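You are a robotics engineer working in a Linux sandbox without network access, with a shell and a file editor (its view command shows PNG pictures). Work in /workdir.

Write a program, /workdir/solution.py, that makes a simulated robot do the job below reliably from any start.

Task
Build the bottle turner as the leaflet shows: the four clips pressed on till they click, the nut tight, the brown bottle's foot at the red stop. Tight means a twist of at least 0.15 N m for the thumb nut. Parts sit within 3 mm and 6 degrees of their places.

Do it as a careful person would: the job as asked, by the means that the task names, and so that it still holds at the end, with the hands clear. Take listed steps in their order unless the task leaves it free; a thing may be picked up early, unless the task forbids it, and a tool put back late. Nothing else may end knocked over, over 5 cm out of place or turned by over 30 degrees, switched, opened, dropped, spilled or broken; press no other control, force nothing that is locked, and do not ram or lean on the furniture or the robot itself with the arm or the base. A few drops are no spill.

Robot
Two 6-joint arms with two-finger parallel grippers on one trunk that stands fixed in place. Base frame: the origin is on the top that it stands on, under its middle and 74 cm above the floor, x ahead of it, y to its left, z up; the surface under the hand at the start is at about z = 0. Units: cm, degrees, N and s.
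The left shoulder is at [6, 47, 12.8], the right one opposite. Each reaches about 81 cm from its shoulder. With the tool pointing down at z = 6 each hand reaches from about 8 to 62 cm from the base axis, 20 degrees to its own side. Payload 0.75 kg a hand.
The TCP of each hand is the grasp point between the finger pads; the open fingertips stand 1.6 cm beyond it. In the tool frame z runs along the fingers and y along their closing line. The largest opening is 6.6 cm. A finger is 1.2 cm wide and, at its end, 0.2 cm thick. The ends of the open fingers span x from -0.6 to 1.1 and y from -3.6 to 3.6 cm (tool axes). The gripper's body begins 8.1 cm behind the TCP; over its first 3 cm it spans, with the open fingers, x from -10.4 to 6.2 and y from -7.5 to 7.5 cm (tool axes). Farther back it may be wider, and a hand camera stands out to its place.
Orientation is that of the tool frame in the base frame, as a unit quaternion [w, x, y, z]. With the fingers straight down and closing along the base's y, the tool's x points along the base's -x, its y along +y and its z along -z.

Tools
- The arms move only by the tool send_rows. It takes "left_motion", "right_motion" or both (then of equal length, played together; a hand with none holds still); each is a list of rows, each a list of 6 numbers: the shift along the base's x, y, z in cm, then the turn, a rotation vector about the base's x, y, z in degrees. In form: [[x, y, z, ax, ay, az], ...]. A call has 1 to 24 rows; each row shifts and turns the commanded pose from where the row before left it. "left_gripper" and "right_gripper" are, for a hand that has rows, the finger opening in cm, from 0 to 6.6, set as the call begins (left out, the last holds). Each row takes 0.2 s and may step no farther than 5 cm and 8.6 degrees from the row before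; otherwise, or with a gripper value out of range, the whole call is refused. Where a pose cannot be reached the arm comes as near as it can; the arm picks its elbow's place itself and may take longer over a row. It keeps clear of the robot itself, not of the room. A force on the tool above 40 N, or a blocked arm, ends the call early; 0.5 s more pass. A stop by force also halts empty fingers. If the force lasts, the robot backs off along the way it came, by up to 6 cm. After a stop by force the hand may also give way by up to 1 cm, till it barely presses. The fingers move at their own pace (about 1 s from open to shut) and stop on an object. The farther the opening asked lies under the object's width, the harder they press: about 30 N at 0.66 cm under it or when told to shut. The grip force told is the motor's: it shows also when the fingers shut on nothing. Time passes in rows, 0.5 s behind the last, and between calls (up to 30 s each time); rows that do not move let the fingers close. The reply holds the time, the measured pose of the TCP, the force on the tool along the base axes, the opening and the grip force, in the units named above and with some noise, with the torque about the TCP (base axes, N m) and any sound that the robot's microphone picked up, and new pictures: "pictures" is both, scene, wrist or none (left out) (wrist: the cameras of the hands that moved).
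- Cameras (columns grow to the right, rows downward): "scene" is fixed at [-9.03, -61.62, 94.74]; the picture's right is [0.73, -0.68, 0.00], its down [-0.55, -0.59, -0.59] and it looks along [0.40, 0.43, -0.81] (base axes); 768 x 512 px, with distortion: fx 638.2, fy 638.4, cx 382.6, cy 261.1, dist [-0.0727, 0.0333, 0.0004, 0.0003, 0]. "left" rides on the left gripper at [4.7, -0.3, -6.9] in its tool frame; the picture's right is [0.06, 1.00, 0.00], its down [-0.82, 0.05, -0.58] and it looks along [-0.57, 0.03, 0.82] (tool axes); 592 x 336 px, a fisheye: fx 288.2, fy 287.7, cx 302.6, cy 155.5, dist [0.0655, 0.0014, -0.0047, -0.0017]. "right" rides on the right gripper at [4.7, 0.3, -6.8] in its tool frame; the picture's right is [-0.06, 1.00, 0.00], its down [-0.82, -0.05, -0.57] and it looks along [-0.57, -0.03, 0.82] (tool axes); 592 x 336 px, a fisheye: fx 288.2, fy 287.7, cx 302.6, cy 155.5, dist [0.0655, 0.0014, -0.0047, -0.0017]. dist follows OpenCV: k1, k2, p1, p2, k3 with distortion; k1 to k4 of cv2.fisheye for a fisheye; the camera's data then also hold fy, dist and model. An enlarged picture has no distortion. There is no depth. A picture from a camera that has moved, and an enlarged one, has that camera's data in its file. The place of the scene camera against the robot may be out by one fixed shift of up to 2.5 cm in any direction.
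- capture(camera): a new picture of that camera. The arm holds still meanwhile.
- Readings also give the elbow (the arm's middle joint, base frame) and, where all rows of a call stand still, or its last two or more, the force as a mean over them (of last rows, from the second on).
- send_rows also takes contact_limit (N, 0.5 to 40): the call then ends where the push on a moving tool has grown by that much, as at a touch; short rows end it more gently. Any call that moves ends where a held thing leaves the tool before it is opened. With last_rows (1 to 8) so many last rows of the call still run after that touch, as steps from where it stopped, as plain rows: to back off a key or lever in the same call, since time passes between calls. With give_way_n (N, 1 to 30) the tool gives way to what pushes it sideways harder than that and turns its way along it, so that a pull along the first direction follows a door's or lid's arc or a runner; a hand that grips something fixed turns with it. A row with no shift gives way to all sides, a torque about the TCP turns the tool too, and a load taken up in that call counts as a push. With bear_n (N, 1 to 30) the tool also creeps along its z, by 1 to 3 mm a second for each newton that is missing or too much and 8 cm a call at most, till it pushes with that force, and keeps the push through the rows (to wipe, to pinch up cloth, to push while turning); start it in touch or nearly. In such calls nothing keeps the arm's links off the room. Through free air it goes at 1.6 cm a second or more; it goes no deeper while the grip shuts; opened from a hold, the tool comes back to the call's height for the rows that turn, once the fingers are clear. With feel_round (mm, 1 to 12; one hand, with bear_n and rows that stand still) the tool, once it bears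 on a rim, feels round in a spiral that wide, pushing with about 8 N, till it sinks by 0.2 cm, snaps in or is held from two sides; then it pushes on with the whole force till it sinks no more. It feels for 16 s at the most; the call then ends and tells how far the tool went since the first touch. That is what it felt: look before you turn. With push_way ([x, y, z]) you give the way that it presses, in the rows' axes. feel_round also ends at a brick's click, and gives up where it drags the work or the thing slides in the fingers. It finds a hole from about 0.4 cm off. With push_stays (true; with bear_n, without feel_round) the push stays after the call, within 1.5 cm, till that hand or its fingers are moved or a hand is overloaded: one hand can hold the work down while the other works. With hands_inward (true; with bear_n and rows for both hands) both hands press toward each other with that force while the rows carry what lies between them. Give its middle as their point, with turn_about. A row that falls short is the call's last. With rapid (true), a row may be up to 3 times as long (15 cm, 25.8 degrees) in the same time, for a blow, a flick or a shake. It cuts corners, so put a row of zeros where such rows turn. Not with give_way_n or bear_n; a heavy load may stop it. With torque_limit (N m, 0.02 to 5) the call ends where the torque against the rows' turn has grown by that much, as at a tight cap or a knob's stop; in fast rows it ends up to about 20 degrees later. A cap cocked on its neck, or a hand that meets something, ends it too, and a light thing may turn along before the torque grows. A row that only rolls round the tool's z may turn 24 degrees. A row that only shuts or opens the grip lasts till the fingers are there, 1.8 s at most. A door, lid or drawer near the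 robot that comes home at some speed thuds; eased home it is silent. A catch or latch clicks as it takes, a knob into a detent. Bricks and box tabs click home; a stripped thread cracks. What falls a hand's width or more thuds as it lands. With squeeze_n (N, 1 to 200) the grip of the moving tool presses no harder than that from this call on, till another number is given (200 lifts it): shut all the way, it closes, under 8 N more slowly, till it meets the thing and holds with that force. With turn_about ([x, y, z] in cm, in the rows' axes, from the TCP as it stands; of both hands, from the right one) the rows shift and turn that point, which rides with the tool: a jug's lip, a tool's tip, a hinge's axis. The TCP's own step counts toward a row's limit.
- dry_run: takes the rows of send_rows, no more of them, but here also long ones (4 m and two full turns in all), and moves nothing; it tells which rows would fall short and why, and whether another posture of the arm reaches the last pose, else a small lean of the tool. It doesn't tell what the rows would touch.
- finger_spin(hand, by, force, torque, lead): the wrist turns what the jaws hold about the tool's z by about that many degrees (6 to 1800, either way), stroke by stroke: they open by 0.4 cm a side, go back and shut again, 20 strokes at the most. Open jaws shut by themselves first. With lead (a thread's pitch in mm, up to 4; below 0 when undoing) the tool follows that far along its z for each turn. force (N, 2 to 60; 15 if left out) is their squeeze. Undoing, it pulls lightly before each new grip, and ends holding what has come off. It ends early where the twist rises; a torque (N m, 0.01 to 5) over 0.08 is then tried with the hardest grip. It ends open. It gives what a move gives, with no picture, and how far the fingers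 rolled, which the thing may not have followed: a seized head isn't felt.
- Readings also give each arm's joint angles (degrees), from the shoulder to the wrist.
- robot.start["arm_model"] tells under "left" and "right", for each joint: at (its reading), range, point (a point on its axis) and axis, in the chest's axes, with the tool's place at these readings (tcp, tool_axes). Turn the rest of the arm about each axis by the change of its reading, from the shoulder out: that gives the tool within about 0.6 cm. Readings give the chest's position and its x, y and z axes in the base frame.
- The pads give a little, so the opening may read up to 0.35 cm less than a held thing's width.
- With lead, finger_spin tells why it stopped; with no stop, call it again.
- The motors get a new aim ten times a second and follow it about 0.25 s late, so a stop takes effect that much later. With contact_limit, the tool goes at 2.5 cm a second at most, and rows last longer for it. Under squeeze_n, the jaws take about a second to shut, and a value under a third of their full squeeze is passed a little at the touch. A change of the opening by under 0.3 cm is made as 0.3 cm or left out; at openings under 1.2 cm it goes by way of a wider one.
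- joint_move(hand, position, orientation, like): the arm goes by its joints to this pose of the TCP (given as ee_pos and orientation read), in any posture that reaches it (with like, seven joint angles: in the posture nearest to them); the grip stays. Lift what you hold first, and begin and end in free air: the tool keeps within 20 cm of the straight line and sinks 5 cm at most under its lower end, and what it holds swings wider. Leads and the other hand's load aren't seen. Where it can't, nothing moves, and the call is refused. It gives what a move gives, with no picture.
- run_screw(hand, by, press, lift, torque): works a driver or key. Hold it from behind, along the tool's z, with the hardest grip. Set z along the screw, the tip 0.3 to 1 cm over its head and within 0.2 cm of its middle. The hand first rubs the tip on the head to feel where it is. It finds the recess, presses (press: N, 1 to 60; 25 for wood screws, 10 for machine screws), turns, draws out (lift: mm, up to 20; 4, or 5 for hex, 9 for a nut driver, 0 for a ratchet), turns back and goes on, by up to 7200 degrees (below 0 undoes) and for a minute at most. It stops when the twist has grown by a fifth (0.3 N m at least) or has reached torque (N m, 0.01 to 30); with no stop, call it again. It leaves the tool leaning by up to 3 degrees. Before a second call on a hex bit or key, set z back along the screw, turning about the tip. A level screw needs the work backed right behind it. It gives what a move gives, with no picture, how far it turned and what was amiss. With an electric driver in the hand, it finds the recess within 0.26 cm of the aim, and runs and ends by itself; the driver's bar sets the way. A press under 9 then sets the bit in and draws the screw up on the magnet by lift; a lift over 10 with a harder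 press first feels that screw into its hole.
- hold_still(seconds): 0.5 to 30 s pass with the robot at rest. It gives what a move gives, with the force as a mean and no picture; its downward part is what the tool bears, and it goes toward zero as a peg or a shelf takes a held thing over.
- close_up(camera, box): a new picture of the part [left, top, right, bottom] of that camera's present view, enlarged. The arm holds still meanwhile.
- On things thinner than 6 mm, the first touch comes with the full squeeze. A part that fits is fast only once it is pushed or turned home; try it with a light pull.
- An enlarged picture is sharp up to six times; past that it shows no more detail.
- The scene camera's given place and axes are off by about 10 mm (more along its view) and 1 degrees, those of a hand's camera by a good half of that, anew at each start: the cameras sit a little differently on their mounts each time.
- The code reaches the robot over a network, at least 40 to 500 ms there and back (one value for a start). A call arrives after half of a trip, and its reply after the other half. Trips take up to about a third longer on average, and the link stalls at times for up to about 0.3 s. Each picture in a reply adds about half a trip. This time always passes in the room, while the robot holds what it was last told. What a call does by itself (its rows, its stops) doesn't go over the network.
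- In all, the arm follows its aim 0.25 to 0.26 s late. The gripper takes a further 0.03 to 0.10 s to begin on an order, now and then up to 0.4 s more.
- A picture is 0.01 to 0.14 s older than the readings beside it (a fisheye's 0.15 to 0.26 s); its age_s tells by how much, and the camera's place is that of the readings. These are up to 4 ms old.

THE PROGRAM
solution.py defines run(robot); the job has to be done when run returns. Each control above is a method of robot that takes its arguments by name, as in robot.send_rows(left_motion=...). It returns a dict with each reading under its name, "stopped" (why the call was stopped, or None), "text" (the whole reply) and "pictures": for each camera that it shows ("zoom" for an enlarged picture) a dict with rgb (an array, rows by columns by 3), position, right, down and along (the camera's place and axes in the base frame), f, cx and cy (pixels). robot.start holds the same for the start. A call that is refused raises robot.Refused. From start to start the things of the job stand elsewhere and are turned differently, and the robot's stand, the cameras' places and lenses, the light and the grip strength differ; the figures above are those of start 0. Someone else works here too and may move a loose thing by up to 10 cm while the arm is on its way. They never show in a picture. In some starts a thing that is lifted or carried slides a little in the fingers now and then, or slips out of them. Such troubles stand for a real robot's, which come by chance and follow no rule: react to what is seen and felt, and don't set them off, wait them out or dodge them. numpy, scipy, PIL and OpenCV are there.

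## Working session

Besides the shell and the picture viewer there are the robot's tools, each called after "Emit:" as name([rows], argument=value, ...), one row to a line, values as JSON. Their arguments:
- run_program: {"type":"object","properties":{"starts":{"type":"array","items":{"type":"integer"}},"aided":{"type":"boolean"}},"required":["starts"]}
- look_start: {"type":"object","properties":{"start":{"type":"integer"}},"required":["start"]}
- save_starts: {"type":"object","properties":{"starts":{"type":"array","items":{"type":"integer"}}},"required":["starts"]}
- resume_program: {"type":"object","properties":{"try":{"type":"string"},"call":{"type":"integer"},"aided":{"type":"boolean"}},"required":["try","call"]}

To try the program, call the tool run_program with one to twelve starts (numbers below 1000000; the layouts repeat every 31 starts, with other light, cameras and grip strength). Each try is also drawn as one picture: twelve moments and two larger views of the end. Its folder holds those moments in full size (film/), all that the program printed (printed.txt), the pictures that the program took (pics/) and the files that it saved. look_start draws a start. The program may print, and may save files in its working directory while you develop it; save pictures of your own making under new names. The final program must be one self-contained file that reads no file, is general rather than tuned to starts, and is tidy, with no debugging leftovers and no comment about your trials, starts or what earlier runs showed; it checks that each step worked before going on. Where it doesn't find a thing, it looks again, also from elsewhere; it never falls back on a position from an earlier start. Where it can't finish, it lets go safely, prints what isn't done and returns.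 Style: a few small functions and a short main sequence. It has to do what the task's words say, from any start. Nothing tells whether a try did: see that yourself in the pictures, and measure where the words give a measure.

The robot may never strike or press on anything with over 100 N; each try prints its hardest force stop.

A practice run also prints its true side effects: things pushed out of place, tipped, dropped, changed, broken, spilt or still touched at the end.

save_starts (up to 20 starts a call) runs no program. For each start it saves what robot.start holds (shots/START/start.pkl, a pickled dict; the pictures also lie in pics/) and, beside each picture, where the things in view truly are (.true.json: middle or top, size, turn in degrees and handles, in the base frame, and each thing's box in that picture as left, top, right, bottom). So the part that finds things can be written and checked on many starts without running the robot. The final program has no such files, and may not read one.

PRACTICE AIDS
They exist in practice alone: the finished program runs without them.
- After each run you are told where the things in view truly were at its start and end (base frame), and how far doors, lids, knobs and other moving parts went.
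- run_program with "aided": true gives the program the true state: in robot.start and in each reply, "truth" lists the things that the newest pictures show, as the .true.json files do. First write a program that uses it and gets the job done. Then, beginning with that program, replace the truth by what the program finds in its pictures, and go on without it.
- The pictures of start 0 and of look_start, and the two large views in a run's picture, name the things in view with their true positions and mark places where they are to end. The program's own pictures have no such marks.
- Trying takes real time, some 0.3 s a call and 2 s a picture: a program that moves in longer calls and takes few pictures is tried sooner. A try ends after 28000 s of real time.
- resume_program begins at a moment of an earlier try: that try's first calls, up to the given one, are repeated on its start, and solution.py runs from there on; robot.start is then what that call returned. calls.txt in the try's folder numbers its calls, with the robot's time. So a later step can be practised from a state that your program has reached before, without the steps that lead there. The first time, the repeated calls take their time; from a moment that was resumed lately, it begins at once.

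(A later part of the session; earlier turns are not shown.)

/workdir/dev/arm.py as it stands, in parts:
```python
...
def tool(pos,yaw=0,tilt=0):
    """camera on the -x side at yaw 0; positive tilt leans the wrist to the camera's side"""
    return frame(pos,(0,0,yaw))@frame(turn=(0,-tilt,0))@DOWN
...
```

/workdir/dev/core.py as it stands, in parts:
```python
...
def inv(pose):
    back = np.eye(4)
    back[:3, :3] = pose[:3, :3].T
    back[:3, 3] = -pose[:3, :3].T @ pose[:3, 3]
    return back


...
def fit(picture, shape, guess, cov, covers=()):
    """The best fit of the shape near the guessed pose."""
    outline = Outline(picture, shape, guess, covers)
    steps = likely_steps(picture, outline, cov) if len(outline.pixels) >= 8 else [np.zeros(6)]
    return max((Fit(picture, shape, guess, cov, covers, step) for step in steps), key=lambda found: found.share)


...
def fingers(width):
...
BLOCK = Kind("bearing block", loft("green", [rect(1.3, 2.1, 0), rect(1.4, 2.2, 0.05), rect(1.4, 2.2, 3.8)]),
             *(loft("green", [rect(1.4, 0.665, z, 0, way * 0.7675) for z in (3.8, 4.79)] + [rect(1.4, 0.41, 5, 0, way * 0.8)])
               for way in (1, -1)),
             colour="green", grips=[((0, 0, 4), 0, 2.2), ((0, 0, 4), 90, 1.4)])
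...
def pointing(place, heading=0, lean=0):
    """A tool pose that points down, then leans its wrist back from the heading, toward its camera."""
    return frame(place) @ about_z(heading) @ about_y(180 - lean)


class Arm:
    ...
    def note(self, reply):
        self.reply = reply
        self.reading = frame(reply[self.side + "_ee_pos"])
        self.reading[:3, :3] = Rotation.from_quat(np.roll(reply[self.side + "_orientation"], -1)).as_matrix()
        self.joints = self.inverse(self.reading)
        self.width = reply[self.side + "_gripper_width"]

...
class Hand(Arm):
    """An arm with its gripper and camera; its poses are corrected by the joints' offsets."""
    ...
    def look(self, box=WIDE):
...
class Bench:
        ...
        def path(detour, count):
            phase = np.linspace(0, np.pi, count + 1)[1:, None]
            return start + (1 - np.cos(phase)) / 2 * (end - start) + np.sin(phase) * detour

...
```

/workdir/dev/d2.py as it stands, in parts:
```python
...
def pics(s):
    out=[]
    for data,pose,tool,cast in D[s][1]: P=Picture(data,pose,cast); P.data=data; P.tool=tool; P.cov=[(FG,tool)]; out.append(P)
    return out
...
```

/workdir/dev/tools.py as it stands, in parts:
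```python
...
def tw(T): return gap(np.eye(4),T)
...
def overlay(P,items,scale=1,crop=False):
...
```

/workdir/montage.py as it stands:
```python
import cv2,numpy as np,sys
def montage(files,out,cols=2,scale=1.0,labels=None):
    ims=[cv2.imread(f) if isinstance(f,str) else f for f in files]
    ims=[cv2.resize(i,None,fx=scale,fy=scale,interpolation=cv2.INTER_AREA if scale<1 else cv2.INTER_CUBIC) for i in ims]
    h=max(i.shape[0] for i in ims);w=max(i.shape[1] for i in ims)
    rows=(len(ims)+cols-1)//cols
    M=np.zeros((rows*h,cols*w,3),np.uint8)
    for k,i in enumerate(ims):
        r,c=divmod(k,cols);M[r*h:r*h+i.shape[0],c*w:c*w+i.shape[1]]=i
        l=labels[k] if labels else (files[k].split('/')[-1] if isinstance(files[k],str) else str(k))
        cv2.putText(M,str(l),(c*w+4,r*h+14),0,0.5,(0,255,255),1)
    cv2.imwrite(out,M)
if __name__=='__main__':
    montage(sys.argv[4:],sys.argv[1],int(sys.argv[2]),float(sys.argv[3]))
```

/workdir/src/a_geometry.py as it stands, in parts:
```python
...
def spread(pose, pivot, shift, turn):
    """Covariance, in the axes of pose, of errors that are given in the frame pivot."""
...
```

```bash
cd /workdir && cat runs/013_start0/out.txt
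```

```text
base left 1.0
base left 1.0
base left 0.99
base right 1.0
base right 1.0
base right 0.98
calib [  36.37   -5.36 -107.31   -0.67    0.16   -0.17    1.29    0.7    -0.36    0.      0.24    0.02   -0.07    1.67   -1.65] [0.6 0.8 1.  0.5 1.  0.8]
world shift [-0.4   0.14  0.    0.    0.   -0.31]
plan 1.0114367738046253 [   0.      0.      4.   -110.4   110.4    29.58] 1.4 [ 19.35   9.93   0.     0.     0.   -57.31] 0.5760147571563721
see 0.9982742592608322 [-0.12  0.    0.06 -0.12  0.1   0.5 ]
glide [ 0.34 -0.5   0.25 -1.12 -0.45  0.06]
settled [ 0.01  0.02  0.03  0.12 -0.13 -0.07]
see 0.9594074875790092 [ 0.04  0.    0.03 -0.05 -0.04  0.07]
glide [-0.1  -0.14 -0.02 -0.2   0.08  0.03]
settled [ 0.01 -0.03  0.06 -0.17 -0.03  0.04]
see 0.8414944220406596 [ 0.04  0.02 -0.11  0.    0.08  0.  ]
grip 1.29 30.3 [ 0.03  0.03 -0.03 -0.07  0.08 -0.13]
grip 1.29 clock: 89.3
left_ee_pos: [19.63, 9.81, 4.19]
left_orientation: [0.085, 0.921, 0.285, -0.252]
left_ft_force: [5.4, -5.7, 0.9]
left_mean force: [4.57, -5.74, -0.06]
left_moment: [0.15, 0.11, -0.14]
left_gripper_width: 1.29
left_finger_force: 30.3
left_joint angles: [54.9, 16.9, 0.0, 111.0, 37.3, 57.8, -112.7]
left_elbow: [14.29, 35.21, 39.79]
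right_ee_pos: [23.88, -40.22, 27.49]
right_orientation: [0.012, -0.172, 0.985, 0.002]
right_ft_force: [2.5, 1.2, 0.6]
right_mean force: [2.6, 0.93, 0.58]
right_moment: [0.05, -0.03, 0.01]
right_gripper_width: 6.6
right_finger_force: 0.1
right_joint angles: [20.8, -31.8, 0.0, 110.3, 0.0, 100.2, 0.9]
right_elbow: [-4.0, -50.8, 41.43]
left joints allow a turn about the tool's z of: [60.0, -280.0]
chest position: [-0.0, 0.01, 12.8]
chest axes: [[1.0, 0.0, 0.0], [0.0, 1.0, 0.0], [0.0, 0.0, 1.0]]
inhand 0.769309634108802 545.074362861595 [-0.23 -0.09  0.14  0.43 -4.67  0.2 ] vs plan [-0.13 -0.01  0.16  0.34 -4.9   0.22]
inhand 0.775924443597007 545.6186633426198 [ 0.02  0.   -0.01 -0.04 -0.2  -0.03] vs plan [-0.12 -0.01  0.15  0.3  -5.09  0.2 ]
base 0.9960760459192639 970.0238580899038 [ 0.05  0.09  0.02 -0.02 -0.01 -0.07]
glide [0.21 0.26 0.11 0.34 0.05 0.31]
settled [ 0.06  0.11 -0.    0.01 -0.15 -0.01]
inhand 0.8087857488111219 546.1305301660874 [ 0.    0.01 -0.   -0.28  0.06 -0.03] vs plan [-0.11  0.01  0.14  0.02 -5.03  0.17]
base 0.9990917136217573 846.0404846297607 [ 0.08  0.09  0.01 -0.05 -0.07 -0.06]
glide [ 0.06 -0.01  0.64 -0.45 -0.17  0.2 ]
settled [ 0.01  0.07 -0.02  0.21 -0.05 -0.02]
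push 1.4 [-0.02  0.09  1.18  0.23 -0.03  0.11] [2.9, -8.0, 3.4] None cmd [ 0.27 -0.15  0.03  0.01 -0.13  0.36]
push 1.1 [-0.03  0.    1.   -0.09 -0.23 -0.22] [4.9, -11.1, 1.9] None cmd [ 0.34 -0.18  1.11 -0.87  0.06  0.74]
push 0.8 [-0.12  0.03  1.01 -0.35  0.18  0.18] [-7.3, 15.4, -2.9] None cmd [ 0.38 -0.13 -0.16  0.35  0.08  0.59]
push 0.5 [ 0.   -0.08  1.   -0.34 -0.07 -0.05] [-4.8, 8.6, 2.8] None cmd [ 0.33 -0.2  -0.36  0.16 -0.31  0.37]
push 0.2 [ 0.16 -0.05  0.65 -0.28 -0.42 -0.03] [1.8, -3.9, 4.3] None cmd [ 0.13 -0.06 -0.64  0.53  0.27  0.49]
push -0.1 [ 0.15 -0.04  0.19 -0.5  -0.39 -0.1 ] [3.6, -7.2, 4.5] None cmd [-0.01 -0.14 -0.54  0.56  0.68  0.57]
push -0.4 [ 0.17 -0.04  0.14 -0.53 -0.39  0.01] [1.0, -1.0, 3.0] None cmd [-0.13 -0.24 -0.5   0.53  0.64  0.5 ]
push -0.7 [ 0.15 -0.04 -0.05 -0.4  -0.29  0.03] [-6.9, 20.9, 1.6] None cmd [-0.06 -0.39 -0.56 -0.04  0.37  0.33]
push -1.0 [ 0.15 -0.07 -0.08 -0.7  -0.73 -0.04] [4.0, -11.9, 15.3] None cmd [-0.04 -0.18 -1.14  0.84  0.79  0.37]
inhand 0.5299465570137832 555.072850483401 [ 0.21  0.01 -0.14 -0.09  3.97  0.03] vs plan [ 0.09  0.02 -0.   -0.07 -1.06  0.2 ]
now [-0.07  0.   -0.04  0.5   2.96 -0.08] [4.0, -11.9, 15.3] None cmd [-0.04 -0.18 -1.14  0.84  0.79  0.37]
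feel [-0.29  0.1  -0.11 -0.34  2.19 -1.26] [-4.4, 8.1, 11.1] None cmd [ 0.22 -0.34 -1.08  1.79  1.64  1.48]
clock: 140.6
left_ee_pos: [36.36, -8.59, 5.14]
left_orientation: [0.223, 0.149, 0.962, -0.056]
left_ft_force: [-4.4, 8.1, 11.1]
left_mean force: [-0.72, 0.46, 11.31]
left_moment: [0.09, -0.14, 0.0]
left_gripper_width: 1.29
left_finger_force: 30.5
left_joint angles: [67.0, 50.5, 0.0, 47.7, -20.3, 63.6, 55.6]
left_elbow: [16.51, 22.19, 27.29]
right_ee_pos: [23.8, -40.27, 27.59]
right_orientation: [0.015, -0.171, 0.985, 0.003]
right_ft_force: [0.6, 1.4, -2.0]
right_mean force: [0.9, 0.31, 0.2]
right_moment: [0.02, -0.05, 0.0]
right_gripper_width: 6.6
right_finger_force: 0.0
right_joint angles: [20.8, -32.1, 0.0, 110.3, -0.1, 100.2, 1.0]
right_elbow: [-4.19, -50.91, 41.39]
left joints allow a turn about the tool's z of: [230.0, -120.0]
the left tool went since the first touch: [-0.25, 0.18, -0.06]
chest position: [-0.0, 0.01, 12.8]
chest axes: [[1.0, 0.0, 0.0002], [0.0, 1.0, 0.0], [-0.0002, 0.0, 1.0]]
inhand 0.5265314874553261 559.8257424018623 [ 0.09  0.05 -0.09 -1.07  2.09 -0.14] vs plan [ 0.18  0.07 -0.1  -1.13  1.02  0.08]
now [-0.37  0.21 -0.06  1.15  3.93 -0.62] [-4.4, 8.1, 11.1] None cmd [ 0.22 -0.34 -1.08  1.79  1.64  1.48]
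open [-0.37  0.18 -0.03  1.11  3.92 -0.55] [-1.1, 3.7, -1.0] None cmd [ 0.2  -0.33 -1.12  1.82  1.64  1.37]
jm [-2.48  1.43  1.28  3.51  4.81 -0.51] [7.6, -18.9, -1.9] None cmd [ 0.02 -0.2   3.2  -2.43 -0.93  0.09]
[[ 0.08  0.14]
 [ 0.03  1.13]
 [-2.13  0.27]
 [ 0.01  0.24]
 [ 1.2   0.25]
 [-0.02  0.08]]
final 0.6919322797999755 [-0.16  0.12  0.04  0.13  0.04 -1.38]
plan 0.3014620220000158 [  0.   0.   4.   0. 162.   0.] 2.2 [ 26.72  39.79   0.     0.     0.   -71.31] 0.33251237869262695
see 1.0000000000000002 [-0.12  0.11  0.07  0.34  0.2   0.35]
glide [-0.05  0.08 -0.13  0.02  0.02 -0.03]
settled [-0.02  0.06 -0.1   0.02  0.02 -0.03]
see 1.0000000000000002 [-0.    0.01  0.03  0.25  0.12 -0.05]
glide [-0.06 -0.03  0.03 -0.19  0.28  0.33]
settled [-0.06 -0.03  0.03 -0.19  0.28  0.33]
see 0.8297859398015965 [-0.02  0.03 -0.01  0.15  0.    0.08]
grip 2.1 30.2 [ 0.02  0.03 -0.05 -0.06  0.11  0.13]
grip 2.1 clock: 169.0
left_ee_pos: [26.64, 39.85, 3.9]
left_orientation: [-0.085, 0.809, -0.568, -0.127]
left_ft_force: [0.6, -1.1, 9.6]
left_mean force: [0.28, -1.52, 9.25]
left_moment: [-0.01, 0.09, 0.05]
left_gripper_width: 2.1
left_finger_force: 30.1
left_joint angles: [29.3, -3.8, 0.0, 136.1, -12.6, 62.0, 146.5]
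left_elbow: [9.49, 45.1, 43.1]
right_ee_pos: [23.79, -40.28, 27.62]
right_orientation: [0.015, -0.171, 0.985, 0.003]
right_ft_force: [0.4, 0.0, 0.2]
right_mean force: [0.26, 0.06, -0.01]
right_moment: [0.0, -0.03, 0.01]
right_gripper_width: 6.6
right_finger_force: 0.1
right_joint angles: [20.8, -32.2, 0.0, 110.3, -0.1, 100.2, 1.0]
right_elbow: [-4.19, -50.91, 41.39]
left joints allow a turn about the tool's z of: [320.0, -20.0]
chest position: [-0.0, 0.01, 12.8]
chest axes: [[1.0, 0.0, 0.0001], [0.0, 1.0, 0.0001], [-0.0001, -0.0001, 1.0]]
inhand 0.7263705491858169 573.0565069659943 [ 0.02 -0.1  -0.05  0.5  -0.82  0.26] vs plan [ 0.07  0.01 -0.08  0.12 -0.83  0.  ]
inhand 0.694016445909909 558.374903941571 [ 0.01  0.    0.29 -0.08 -2.01  0.24] vs plan [ 0.08  0.01  0.21  0.05 -2.84  0.24]
base 0.9824083768715359 989.4027778691404 [-0.14  0.12  0.06 -0.04  0.08 -0.12]
glide [-0.01  0.    0.07  0.09  0.22  0.32]
settled [-0.01  0.    0.07  0.09  0.22  0.32]
inhand 0.7177798519365853 558.7121139854711 [ 0.    0.   -0.    0.    0.03  0.05] vs plan [ 0.09  0.01  0.21  0.05 -2.8   0.29]
base 0.987524726959755 988.9763889218805 [-0.14  0.14  0.08 -0.02  0.07 -0.16]
glide [ 0.02 -0.02  0.12 -0.13  0.01 -0.44]
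settled [ 0.02 -0.02  0.12 -0.13  0.01 -0.44]
push 1.4 [-0.1   0.06  1.3   0.32  0.22 -0.18] [-6.7, 12.7, -2.0] None cmd [ 0.23 -0.03  0.68 -0.93 -0.4   0.28]
push 1.1 [ 0.08  0.    1.28  0.18 -0.16 -0.12] [6.8, -11.6, 1.8] None cmd [ 0.19 -0.07  2.01 -2.08 -0.89  0.22]
push 0.8 [ 0.04 -0.04  1.13  0.02 -0.16 -0.29] [7.3, -13.3, 2.7] None cmd [ 0.05 -0.14  1.87 -1.99 -0.76  0.25]
push 0.5 [-0.03 -0.01  0.36 -0.15 -0.07  0.06] [5.8, -10.4, 3.7] None cmd [ 0.04 -0.06  0.72 -0.45 -0.04  0.08]
push 0.2 [-0.02 -0.01  0.31 -0.14 -0.08 -0.01] [-3.6, 6.2, 1.0] None cmd [ 0.31 -0.14  0.8  -0.8  -0.43  0.06]
push -0.1 [-0.02 -0.02  0.1  -0.22  0.   -0.12] [2.2, -5.2, 3.7] None cmd [ 0.18 -0.    0.38 -0.39 -0.17  0.22]
push -0.4 [ 0.03 -0.07 -0.   -0.37  0.07  0.2 ] [6.1, -9.3, 12.2] None cmd [ 0.06  0.02  0.16 -0.06 -0.38  0.14]
push -0.7 [ 0.03 -0.08 -0.   -0.4  -0.11  0.06] [3.3, -2.9, 13.8] None cmd [-0.07 -0.04 -0.14 -0.07 -0.32 -0.28]
push -1.0 [ 0.05 -0.08  0.   -0.26 -0.31  0.01] [-3.6, 7.2, 10.7] None cmd [ 0.03  0.01 -0.43 -0.29  0.   -0.05]
inhand 0.4421720903152356 561.1717129171188 [ 0.05 -0.01 -0.02  0.14  0.64 -0.02] vs plan [ 0.13 -0.    0.19  0.19 -2.16  0.27]
now [ 0.02 -0.02 -0.02  0.33 -0.33 -0.  ] [-3.6, 7.2, 10.7] None cmd [ 0.03  0.01 -0.43 -0.29  0.   -0.05]
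feel [-0.14  0.19 -0.01 -0.5  -1.24  0.32] [-0.9, 7.3, 6.7] None cmd [ 0.28 -0.28 -0.42  0.59  0.89 -0.45]
clock: 213.0
left_ee_pos: [30.92, -7.15, 5.7]
left_orientation: [0.098, 0.791, 0.593, -0.115]
left_ft_force: [-0.9, 7.3, 6.7]
left_mean force: [0.01, -0.83, 11.47]
left_moment: [-0.22, -0.29, 0.0]
left_gripper_width: 2.1
left_finger_force: 30.1
left_joint angles: [61.5, 45.0, 0.0, 54.7, 12.3, 67.5, -48.3]
left_elbow: [18.12, 24.71, 29.82]
right_ee_pos: [23.78, -40.29, 27.63]
right_orientation: [0.015, -0.171, 0.985, 0.003]
right_ft_force: [0.1, 0.4, -0.1]
right_mean force: [0.19, 0.09, -0.03]
right_moment: [0.03, -0.02, 0.0]
right_gripper_width: 6.6
right_finger_force: 0.0
right_joint angles: [20.8, -32.3, 0.0, 110.3, -0.1, 100.2, 1.0]
right_elbow: [-4.3, -50.92, 41.4]
left joints allow a turn about the tool's z of: [120.0, -220.0]
the left tool went since the first touch: [-0.23, 0.27, 0.0]
chest position: [-0.0, 0.01, 12.8]
chest axes: [[1.0, 0.0, 0.0001], [0.0, 1.0, 0.0], [-0.0001, 0.0, 1.0]]
inhand 0.41263430772533566 569.9730043164692 [ 0.02  0.02 -0.02 -0.24  0.63  0.13] vs plan [ 0.16  0.02  0.17 -0.04 -1.53  0.41]
now [-0.1   0.2  -0.   -0.07 -1.74  0.28] [-0.9, 7.3, 6.7] None cmd [ 0.28 -0.28 -0.42  0.59  0.89 -0.45]
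open [-0.09  0.2   0.03 -0.07 -1.75  0.28] [-1.4, 2.2, -1.5] None cmd [ 0.26 -0.28 -0.44  0.68  0.96 -0.46]
jm [-0.1   2.02  1.68  2.56 -0.45  0.11] [4.3, -8.2, -3.7] None cmd [ 0.27 -0.16  3.14 -2.59 -1.33  0.24]
[[ 0.03  0.15]
 [-1.38  0.78]
 [-0.17  0.3 ]
 [-0.02  0.15]
 [-0.04  0.07]
 [-0.09  0.22]]
final 0.7022596586163942 [-0.16  0.26  0.09 -0.19 -0.43 -0.43]
```

```bash
cd /workdir && grep -n close_up runs/013_start0/calls.txt | tr '\n' ' ' | cut -c1-1500; ls runs/013_start0/pics/*zoom.png | wc -l; python3 - <<'E'
import glob,cv2
from montage import montage
f=sorted(glob.glob('runs/013_start0/pics/*zoom.png'))[8:]
montage([cv2.imread(x)[60:460,96:496] for x in f],'tmp/m.png',5,.8,[x[-12:-9] for x in f])
E
```

```text
3:3 6.9 s close_up 5:5 11.1 s close_up 8:8 23.2 s close_up 11:11 35.0 s close_up 13:13 41.6 s close_up 15:15 45.3 s close_up 17:17 50.2 s close_up 20:20 59.5 s close_up 25:25 75.2 s close_up 29:29 79.8 s close_up 34:34 85.8 s close_up 38:38 91.6 s close_up 41:41 101.9 s close_up 48:48 110.2 s close_up 61:61 123.5 s close_up 63:63 140.9 s close_up 67:67 146.0 s close_up 71:71 159.4 s close_up 74:74 163.2 s close_up 76:76 165.7 s close_up 80:80 171.3 s close_up 83:83 183.1 s close_up 85:85 184.8 s close_up 96:96 195.7 s close_up 98:98 213.2 s close_up 102:102 218.4 s close_up 
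26
```

View /workdir/tmp/m.png

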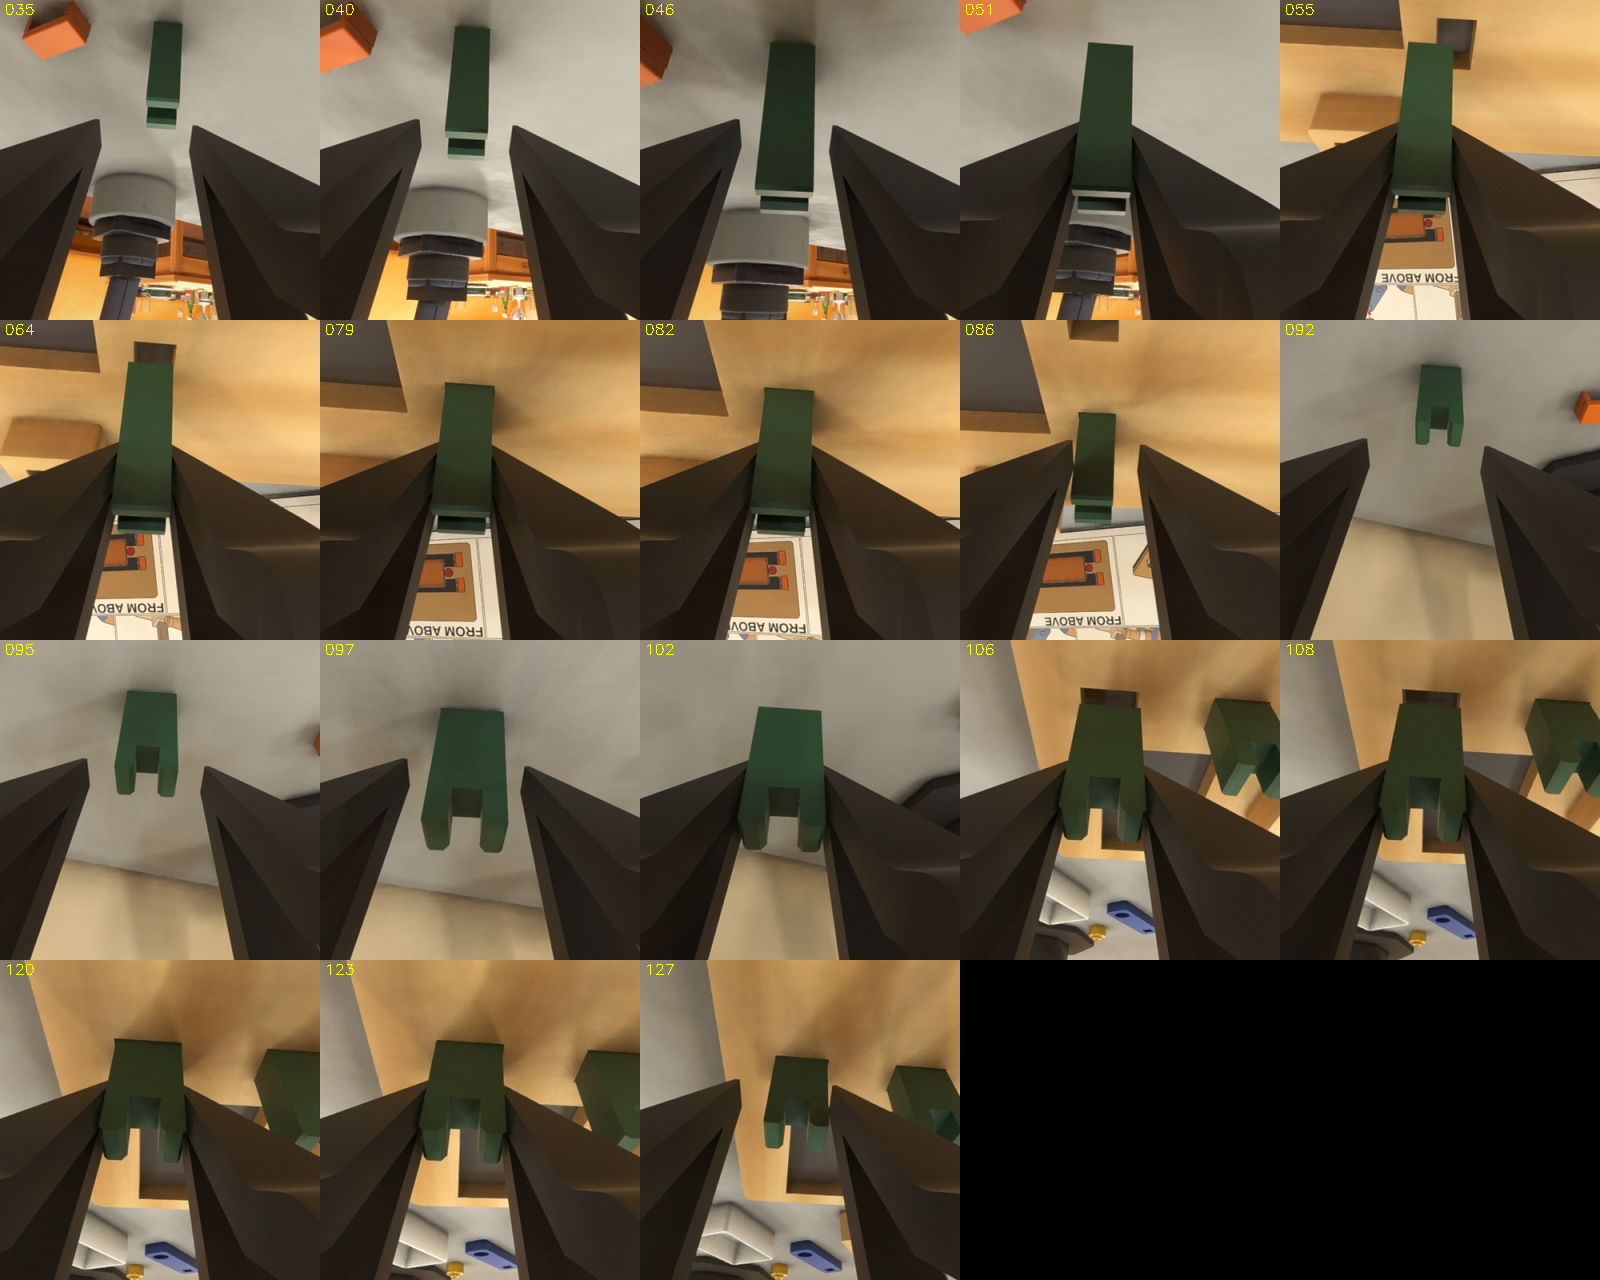

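```bash
cd /workdir && cat > dev/replay.py <<'E'
"""Replay a recorded run offline: feeds the logged replies to a program."""
import sys; sys.path[:0]=['/workdir/dev','/workdir']
from rec import load
class Stop(Exception): pass
class Replay:
    class Refused(Exception): pass
    def __init__(s,d,upto=10**9): s.log=load(d); s.start=s.log[0][3]; s.n=0; s.upto=upto
    def __getattr__(s,name):
        def call(**kw):
            s.n+=1
            if s.n>=len(s.log) or s.n>s.upto: raise Stop
            assert s.log[s.n][1]==name,(s.n,name,s.log[s.n][1]); return s.log[s.n][3]
        return call
E
cat > dev/rec.py <<'E'
import pickle, time, numpy as np
class Rec:
    """Records every call and reply into log.pkl."""
    def __init__(s, robot):
        s.r=robot; s.start=robot.start; s.Refused=robot.Refused; s.n=0; s.f=open('log.pkl','wb'); s.dump('start',{},robot.start,0)
    def dump(s,name,kw,rep,dt):
        import cv2
        rep=dict(rep); pics={}
        for c,p in (rep.get('pictures') or {}).items():
            q=dict(p); q['rgb']=cv2.imencode('.png',np.ascontiguousarray(p['rgb']),[cv2.IMWRITE_PNG_COMPRESSION,1])[1]; pics[c]=q
        rep['pictures']=pics
        pickle.dump((s.n,name,kw,rep,dt),s.f); s.f.flush()
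    def __getattr__(s,name):
        def call(**kw):
            t=time.time(); rep=getattr(s.r,name)(**kw); s.n+=1; s.dump(name,kw,rep,time.time()-t); return rep
        return call
def load(d, decode=True):
    import cv2
    out=[]
    with open(d+'/log.pkl','rb') as f:
        while True:
            try: e=pickle.load(f)
            except Exception: break
            if decode:
                for p in e[3]['pictures'].values(): p['rgb']=cv2.imdecode(p['rgb'],1)
            out.append(e)
    return out
E
cat > dev/o1.py <<'E'
from tools import *
log=load('../runs/013_start0'); st=log[0][3]
class R:
    start=st
    def close_up(**k): return cur[3]
H=Hand(R,'left'); ims=[]; PP={}
for cur in log:
    if 'left_gripper_width' in cur[3]: H.note(cur[3])
    if cur[1]=='close_up' and cur[2]['camera']=='left': P=H.look(); P.tool=H.pose; P.w=H.width; PP[cur[0]]=P
for ns,G in (((34,38,41,48),pointing((0,0,4),90,30)),((76,80,83,85),pointing((0,0,4),0,18))):
    for n in ns:
        P=PP[n]; T=P.tool@inv(G); F=fit(P,BLOCK.shape,T,spread(T,P.tool,(.2,.2,.3),(1.5,3,3)),P.fingers)
        print(n,F.share,tw(G@inv(P.tool)@F.pose),np.sqrt(np.diag(F.cov)))
        if n in(34,38,80,83): ims.append(overlay(P,[(BLOCK.shape,F.pose,P.fingers),(P.fingers[0][0],P.tool)],4)[400:1400,950:1500])
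montage(ims,'../tmp/m.png',4,.8)
E
cd dev && python3 o1.py
```

```text
34 0.8544706660217521 [-0.09 -0.04 -0.06  0.89  0.07  0.  ] [0.01 0.04 0.01 0.52 0.13 0.44]
38 0.7751079122982721 [ 0.01  0.19 -0.07  4.87 -0.2  -0.4 ] [0.02 0.02 0.01 0.74 0.2  0.5 ]
41 0.8170568620443045 [-0.    0.17 -0.07  4.61 -0.09 -0.16] [0.02 0.02 0.01 0.64 0.19 0.42]
48 0.8007939909077408 [-0.01  0.16 -0.08  4.38  0.02 -0.17] [0.02 0.02 0.01 0.65 0.19 0.45]
76 0.8295376645477746 [-0.05  0.11  0.02  0.26 -0.11  0.32] [0.01 0.01 0.02 0.17 0.35 0.5 ]
80 0.7244881854066733 [-0.09  0.01  0.05 -0.07 -0.69 -0.05] [0.01 0.01 0.02 0.18 0.39 0.53]
83 0.6932150526407834 [-0.01  0.01 -0.23  0.06 -2.76 -0.22] [0.02 0.01 0.02 0.22 0.38 0.56]
85 0.7176977495232203 [-0.02  0.01 -0.23  0.06 -2.69 -0.28] [0.02 0.01 0.02 0.21 0.36 0.52]
```

View /workdir/tmp/m.png

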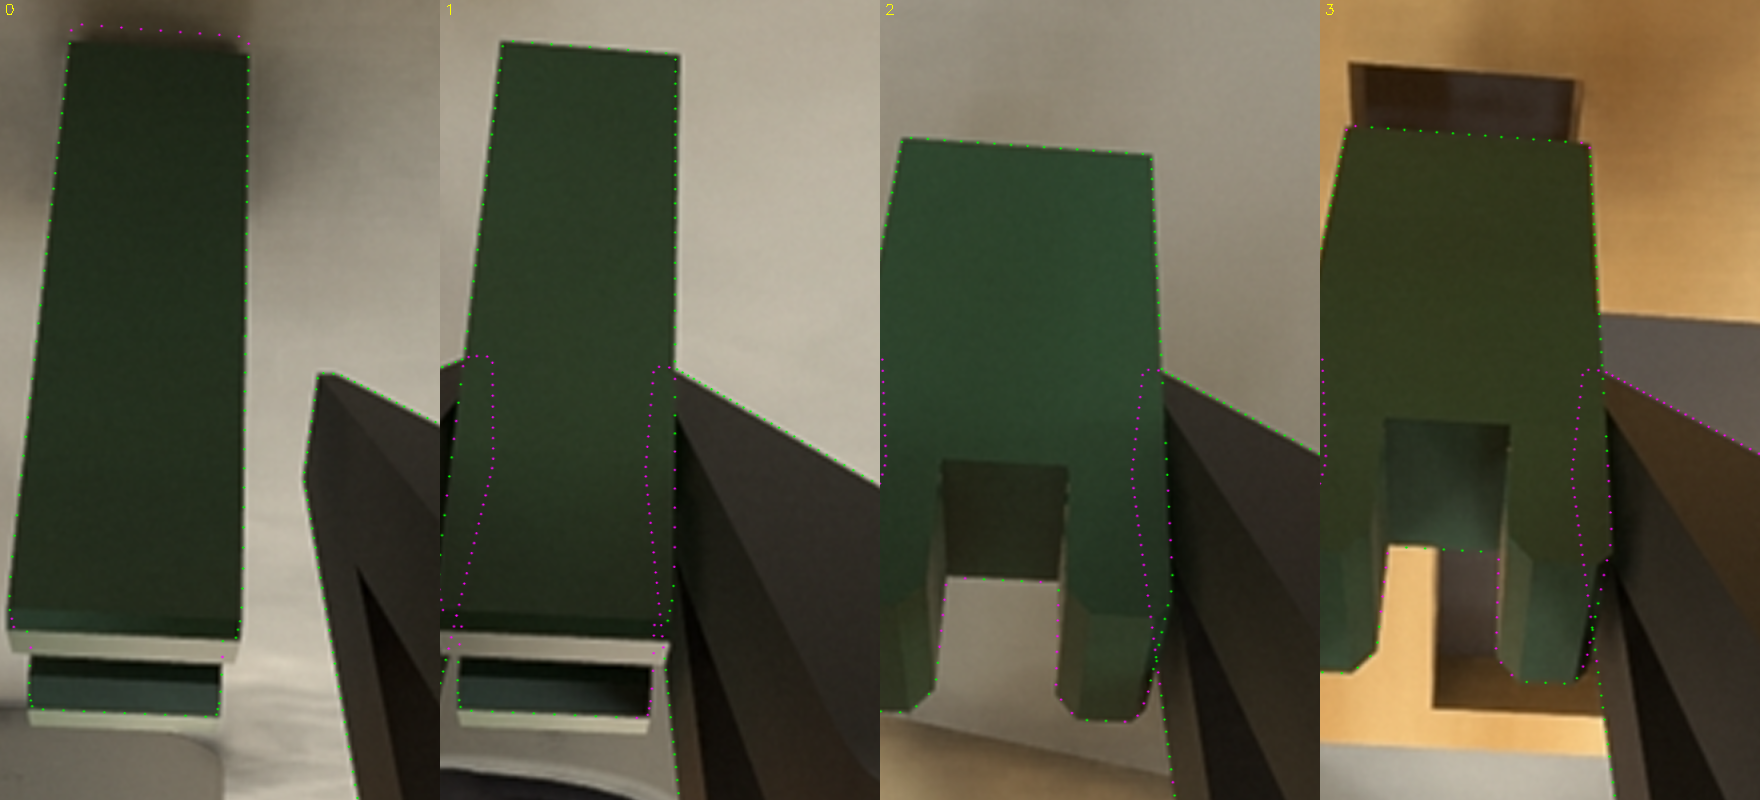

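```bash
cd /workdir/dev && python3 - <<'E'
from tools import *
log=load('../runs/013_start0',False)
for e in log:
    if e[1]=='close_up' and e[0]>24:
        p=e[3]['pictures']['zoom']; b=min([t for t in e[3]['truth'] if 'block' in t['name']],key=lambda t:np.linalg.norm(np.array(t['centre'])-p['position']),default=None)
        print(e[0],b and {k:v for k,v in b.items() if k in('centre','yaw','tilt','foot_top_z')},p.get('age_s'))
print([ (e[1],round(e[4],2)) for e in log[40:64]], sum(e[4] for e in log))
E
```

```text
25 {'centre': [29.7, 16.4, 2.5], 'yaw': -88.0, 'tilt': 0, 'foot_top_z': [0.0, 5.0]} 0.203
29 {'centre': [29.7, 16.4, 2.5], 'yaw': -88.0, 'tilt': 0, 'foot_top_z': [0.0, 5.0]} 0.186
34 {'centre': [29.7, 16.4, 2.5], 'yaw': -88.0, 'tilt': 0, 'foot_top_z': [0.0, 5.0]} 0.187
38 {'centre': [19.5, 10.4, 5.8], 'yaw': -57.0, 'tilt': 1, 'foot_top_z': [3.3, 8.4]} 0.208
41 {'centre': [35.8, -9.4, 6.7], 'yaw': 71.0, 'tilt': 4, 'foot_top_z': [4.1, 9.3]} 0.212
48 {'centre': [36.3, -8.8, 6.1], 'yaw': 73.0, 'tilt': 5, 'foot_top_z': [3.5, 8.7]} 0.192
61 {'centre': [36.5, -8.7, 3.7], 'yaw': 73.0, 'tilt': 4, 'foot_top_z': [1.2, 6.3]} 0.195
63 {'centre': [36.3, -8.6, 3.7], 'yaw': 72.0, 'tilt': 1, 'foot_top_z': [1.2, 6.2]} 0.208
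67 {'centre': [36.2, -8.6, 3.7], 'yaw': 71.0, 'tilt': 0, 'foot_top_z': [1.2, 6.2]} 0.2
71 {'centre': [30.4, 29.8, 2.5], 'yaw': -123.0, 'tilt': 0, 'foot_top_z': [0.0, 5.0]} 0.209
74 {'centre': [30.4, 29.8, 2.5], 'yaw': -123.0, 'tilt': 0, 'foot_top_z': [0.0, 5.0]} 0.19
76 {'centre': [30.4, 29.8, 2.5], 'yaw': -123.0, 'tilt': 0, 'foot_top_z': [0.0, 5.0]} 0.206
80 {'centre': [27.2, 39.8, 6.6], 'yaw': -71.0, 'tilt': 1, 'foot_top_z': [4.1, 9.2]} 0.201
83 {'centre': [31.4, -7.1, 5.8], 'yaw': 73.0, 'tilt': 0, 'foot_top_z': [3.3, 8.3]} 0.189
85 {'centre': [31.3, -7.1, 5.8], 'yaw': 73.0, 'tilt': 1, 'foot_top_z': [3.3, 8.4]} 0.193
96 {'centre': [31.3, -7.1, 3.7], 'yaw': 73.0, 'tilt': 1, 'foot_top_z': [1.2, 6.2]} 0.21
98 {'centre': [31.1, -6.9, 3.7], 'yaw': 73.0, 'tilt': 2, 'foot_top_z': [1.2, 6.2]} 0.213
102 {'centre': [31.1, -6.9, 3.7], 'yaw': 74.0, 'tilt': 2, 'foot_top_z': [1.2, 6.3]} 0.201
[('send_rows', 2.28), ('close_up', 0.78), ('send_rows', 0.9), ('send_rows', 0.89), ('send_rows', 0.66), ('send_rows', 0.71), ('send_rows', 0.63), ('send_rows', 0.59), ('close_up', 1.16), ('send_rows', 0.68), ('send_rows', 0.51), ('send_rows', 0.55), ('send_rows', 0.5), ('send_rows', 0.56), ('send_rows', 0.96), ('send_rows', 0.59), ('send_rows', 0.65), ('send_rows', 0.48), ('send_rows', 0.48), ('send_rows', 0.58), ('send_rows', 0.51), ('close_up', 1.07), ('send_rows', 11.43), ('close_up', 1.05)] 118.75725245475769
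```

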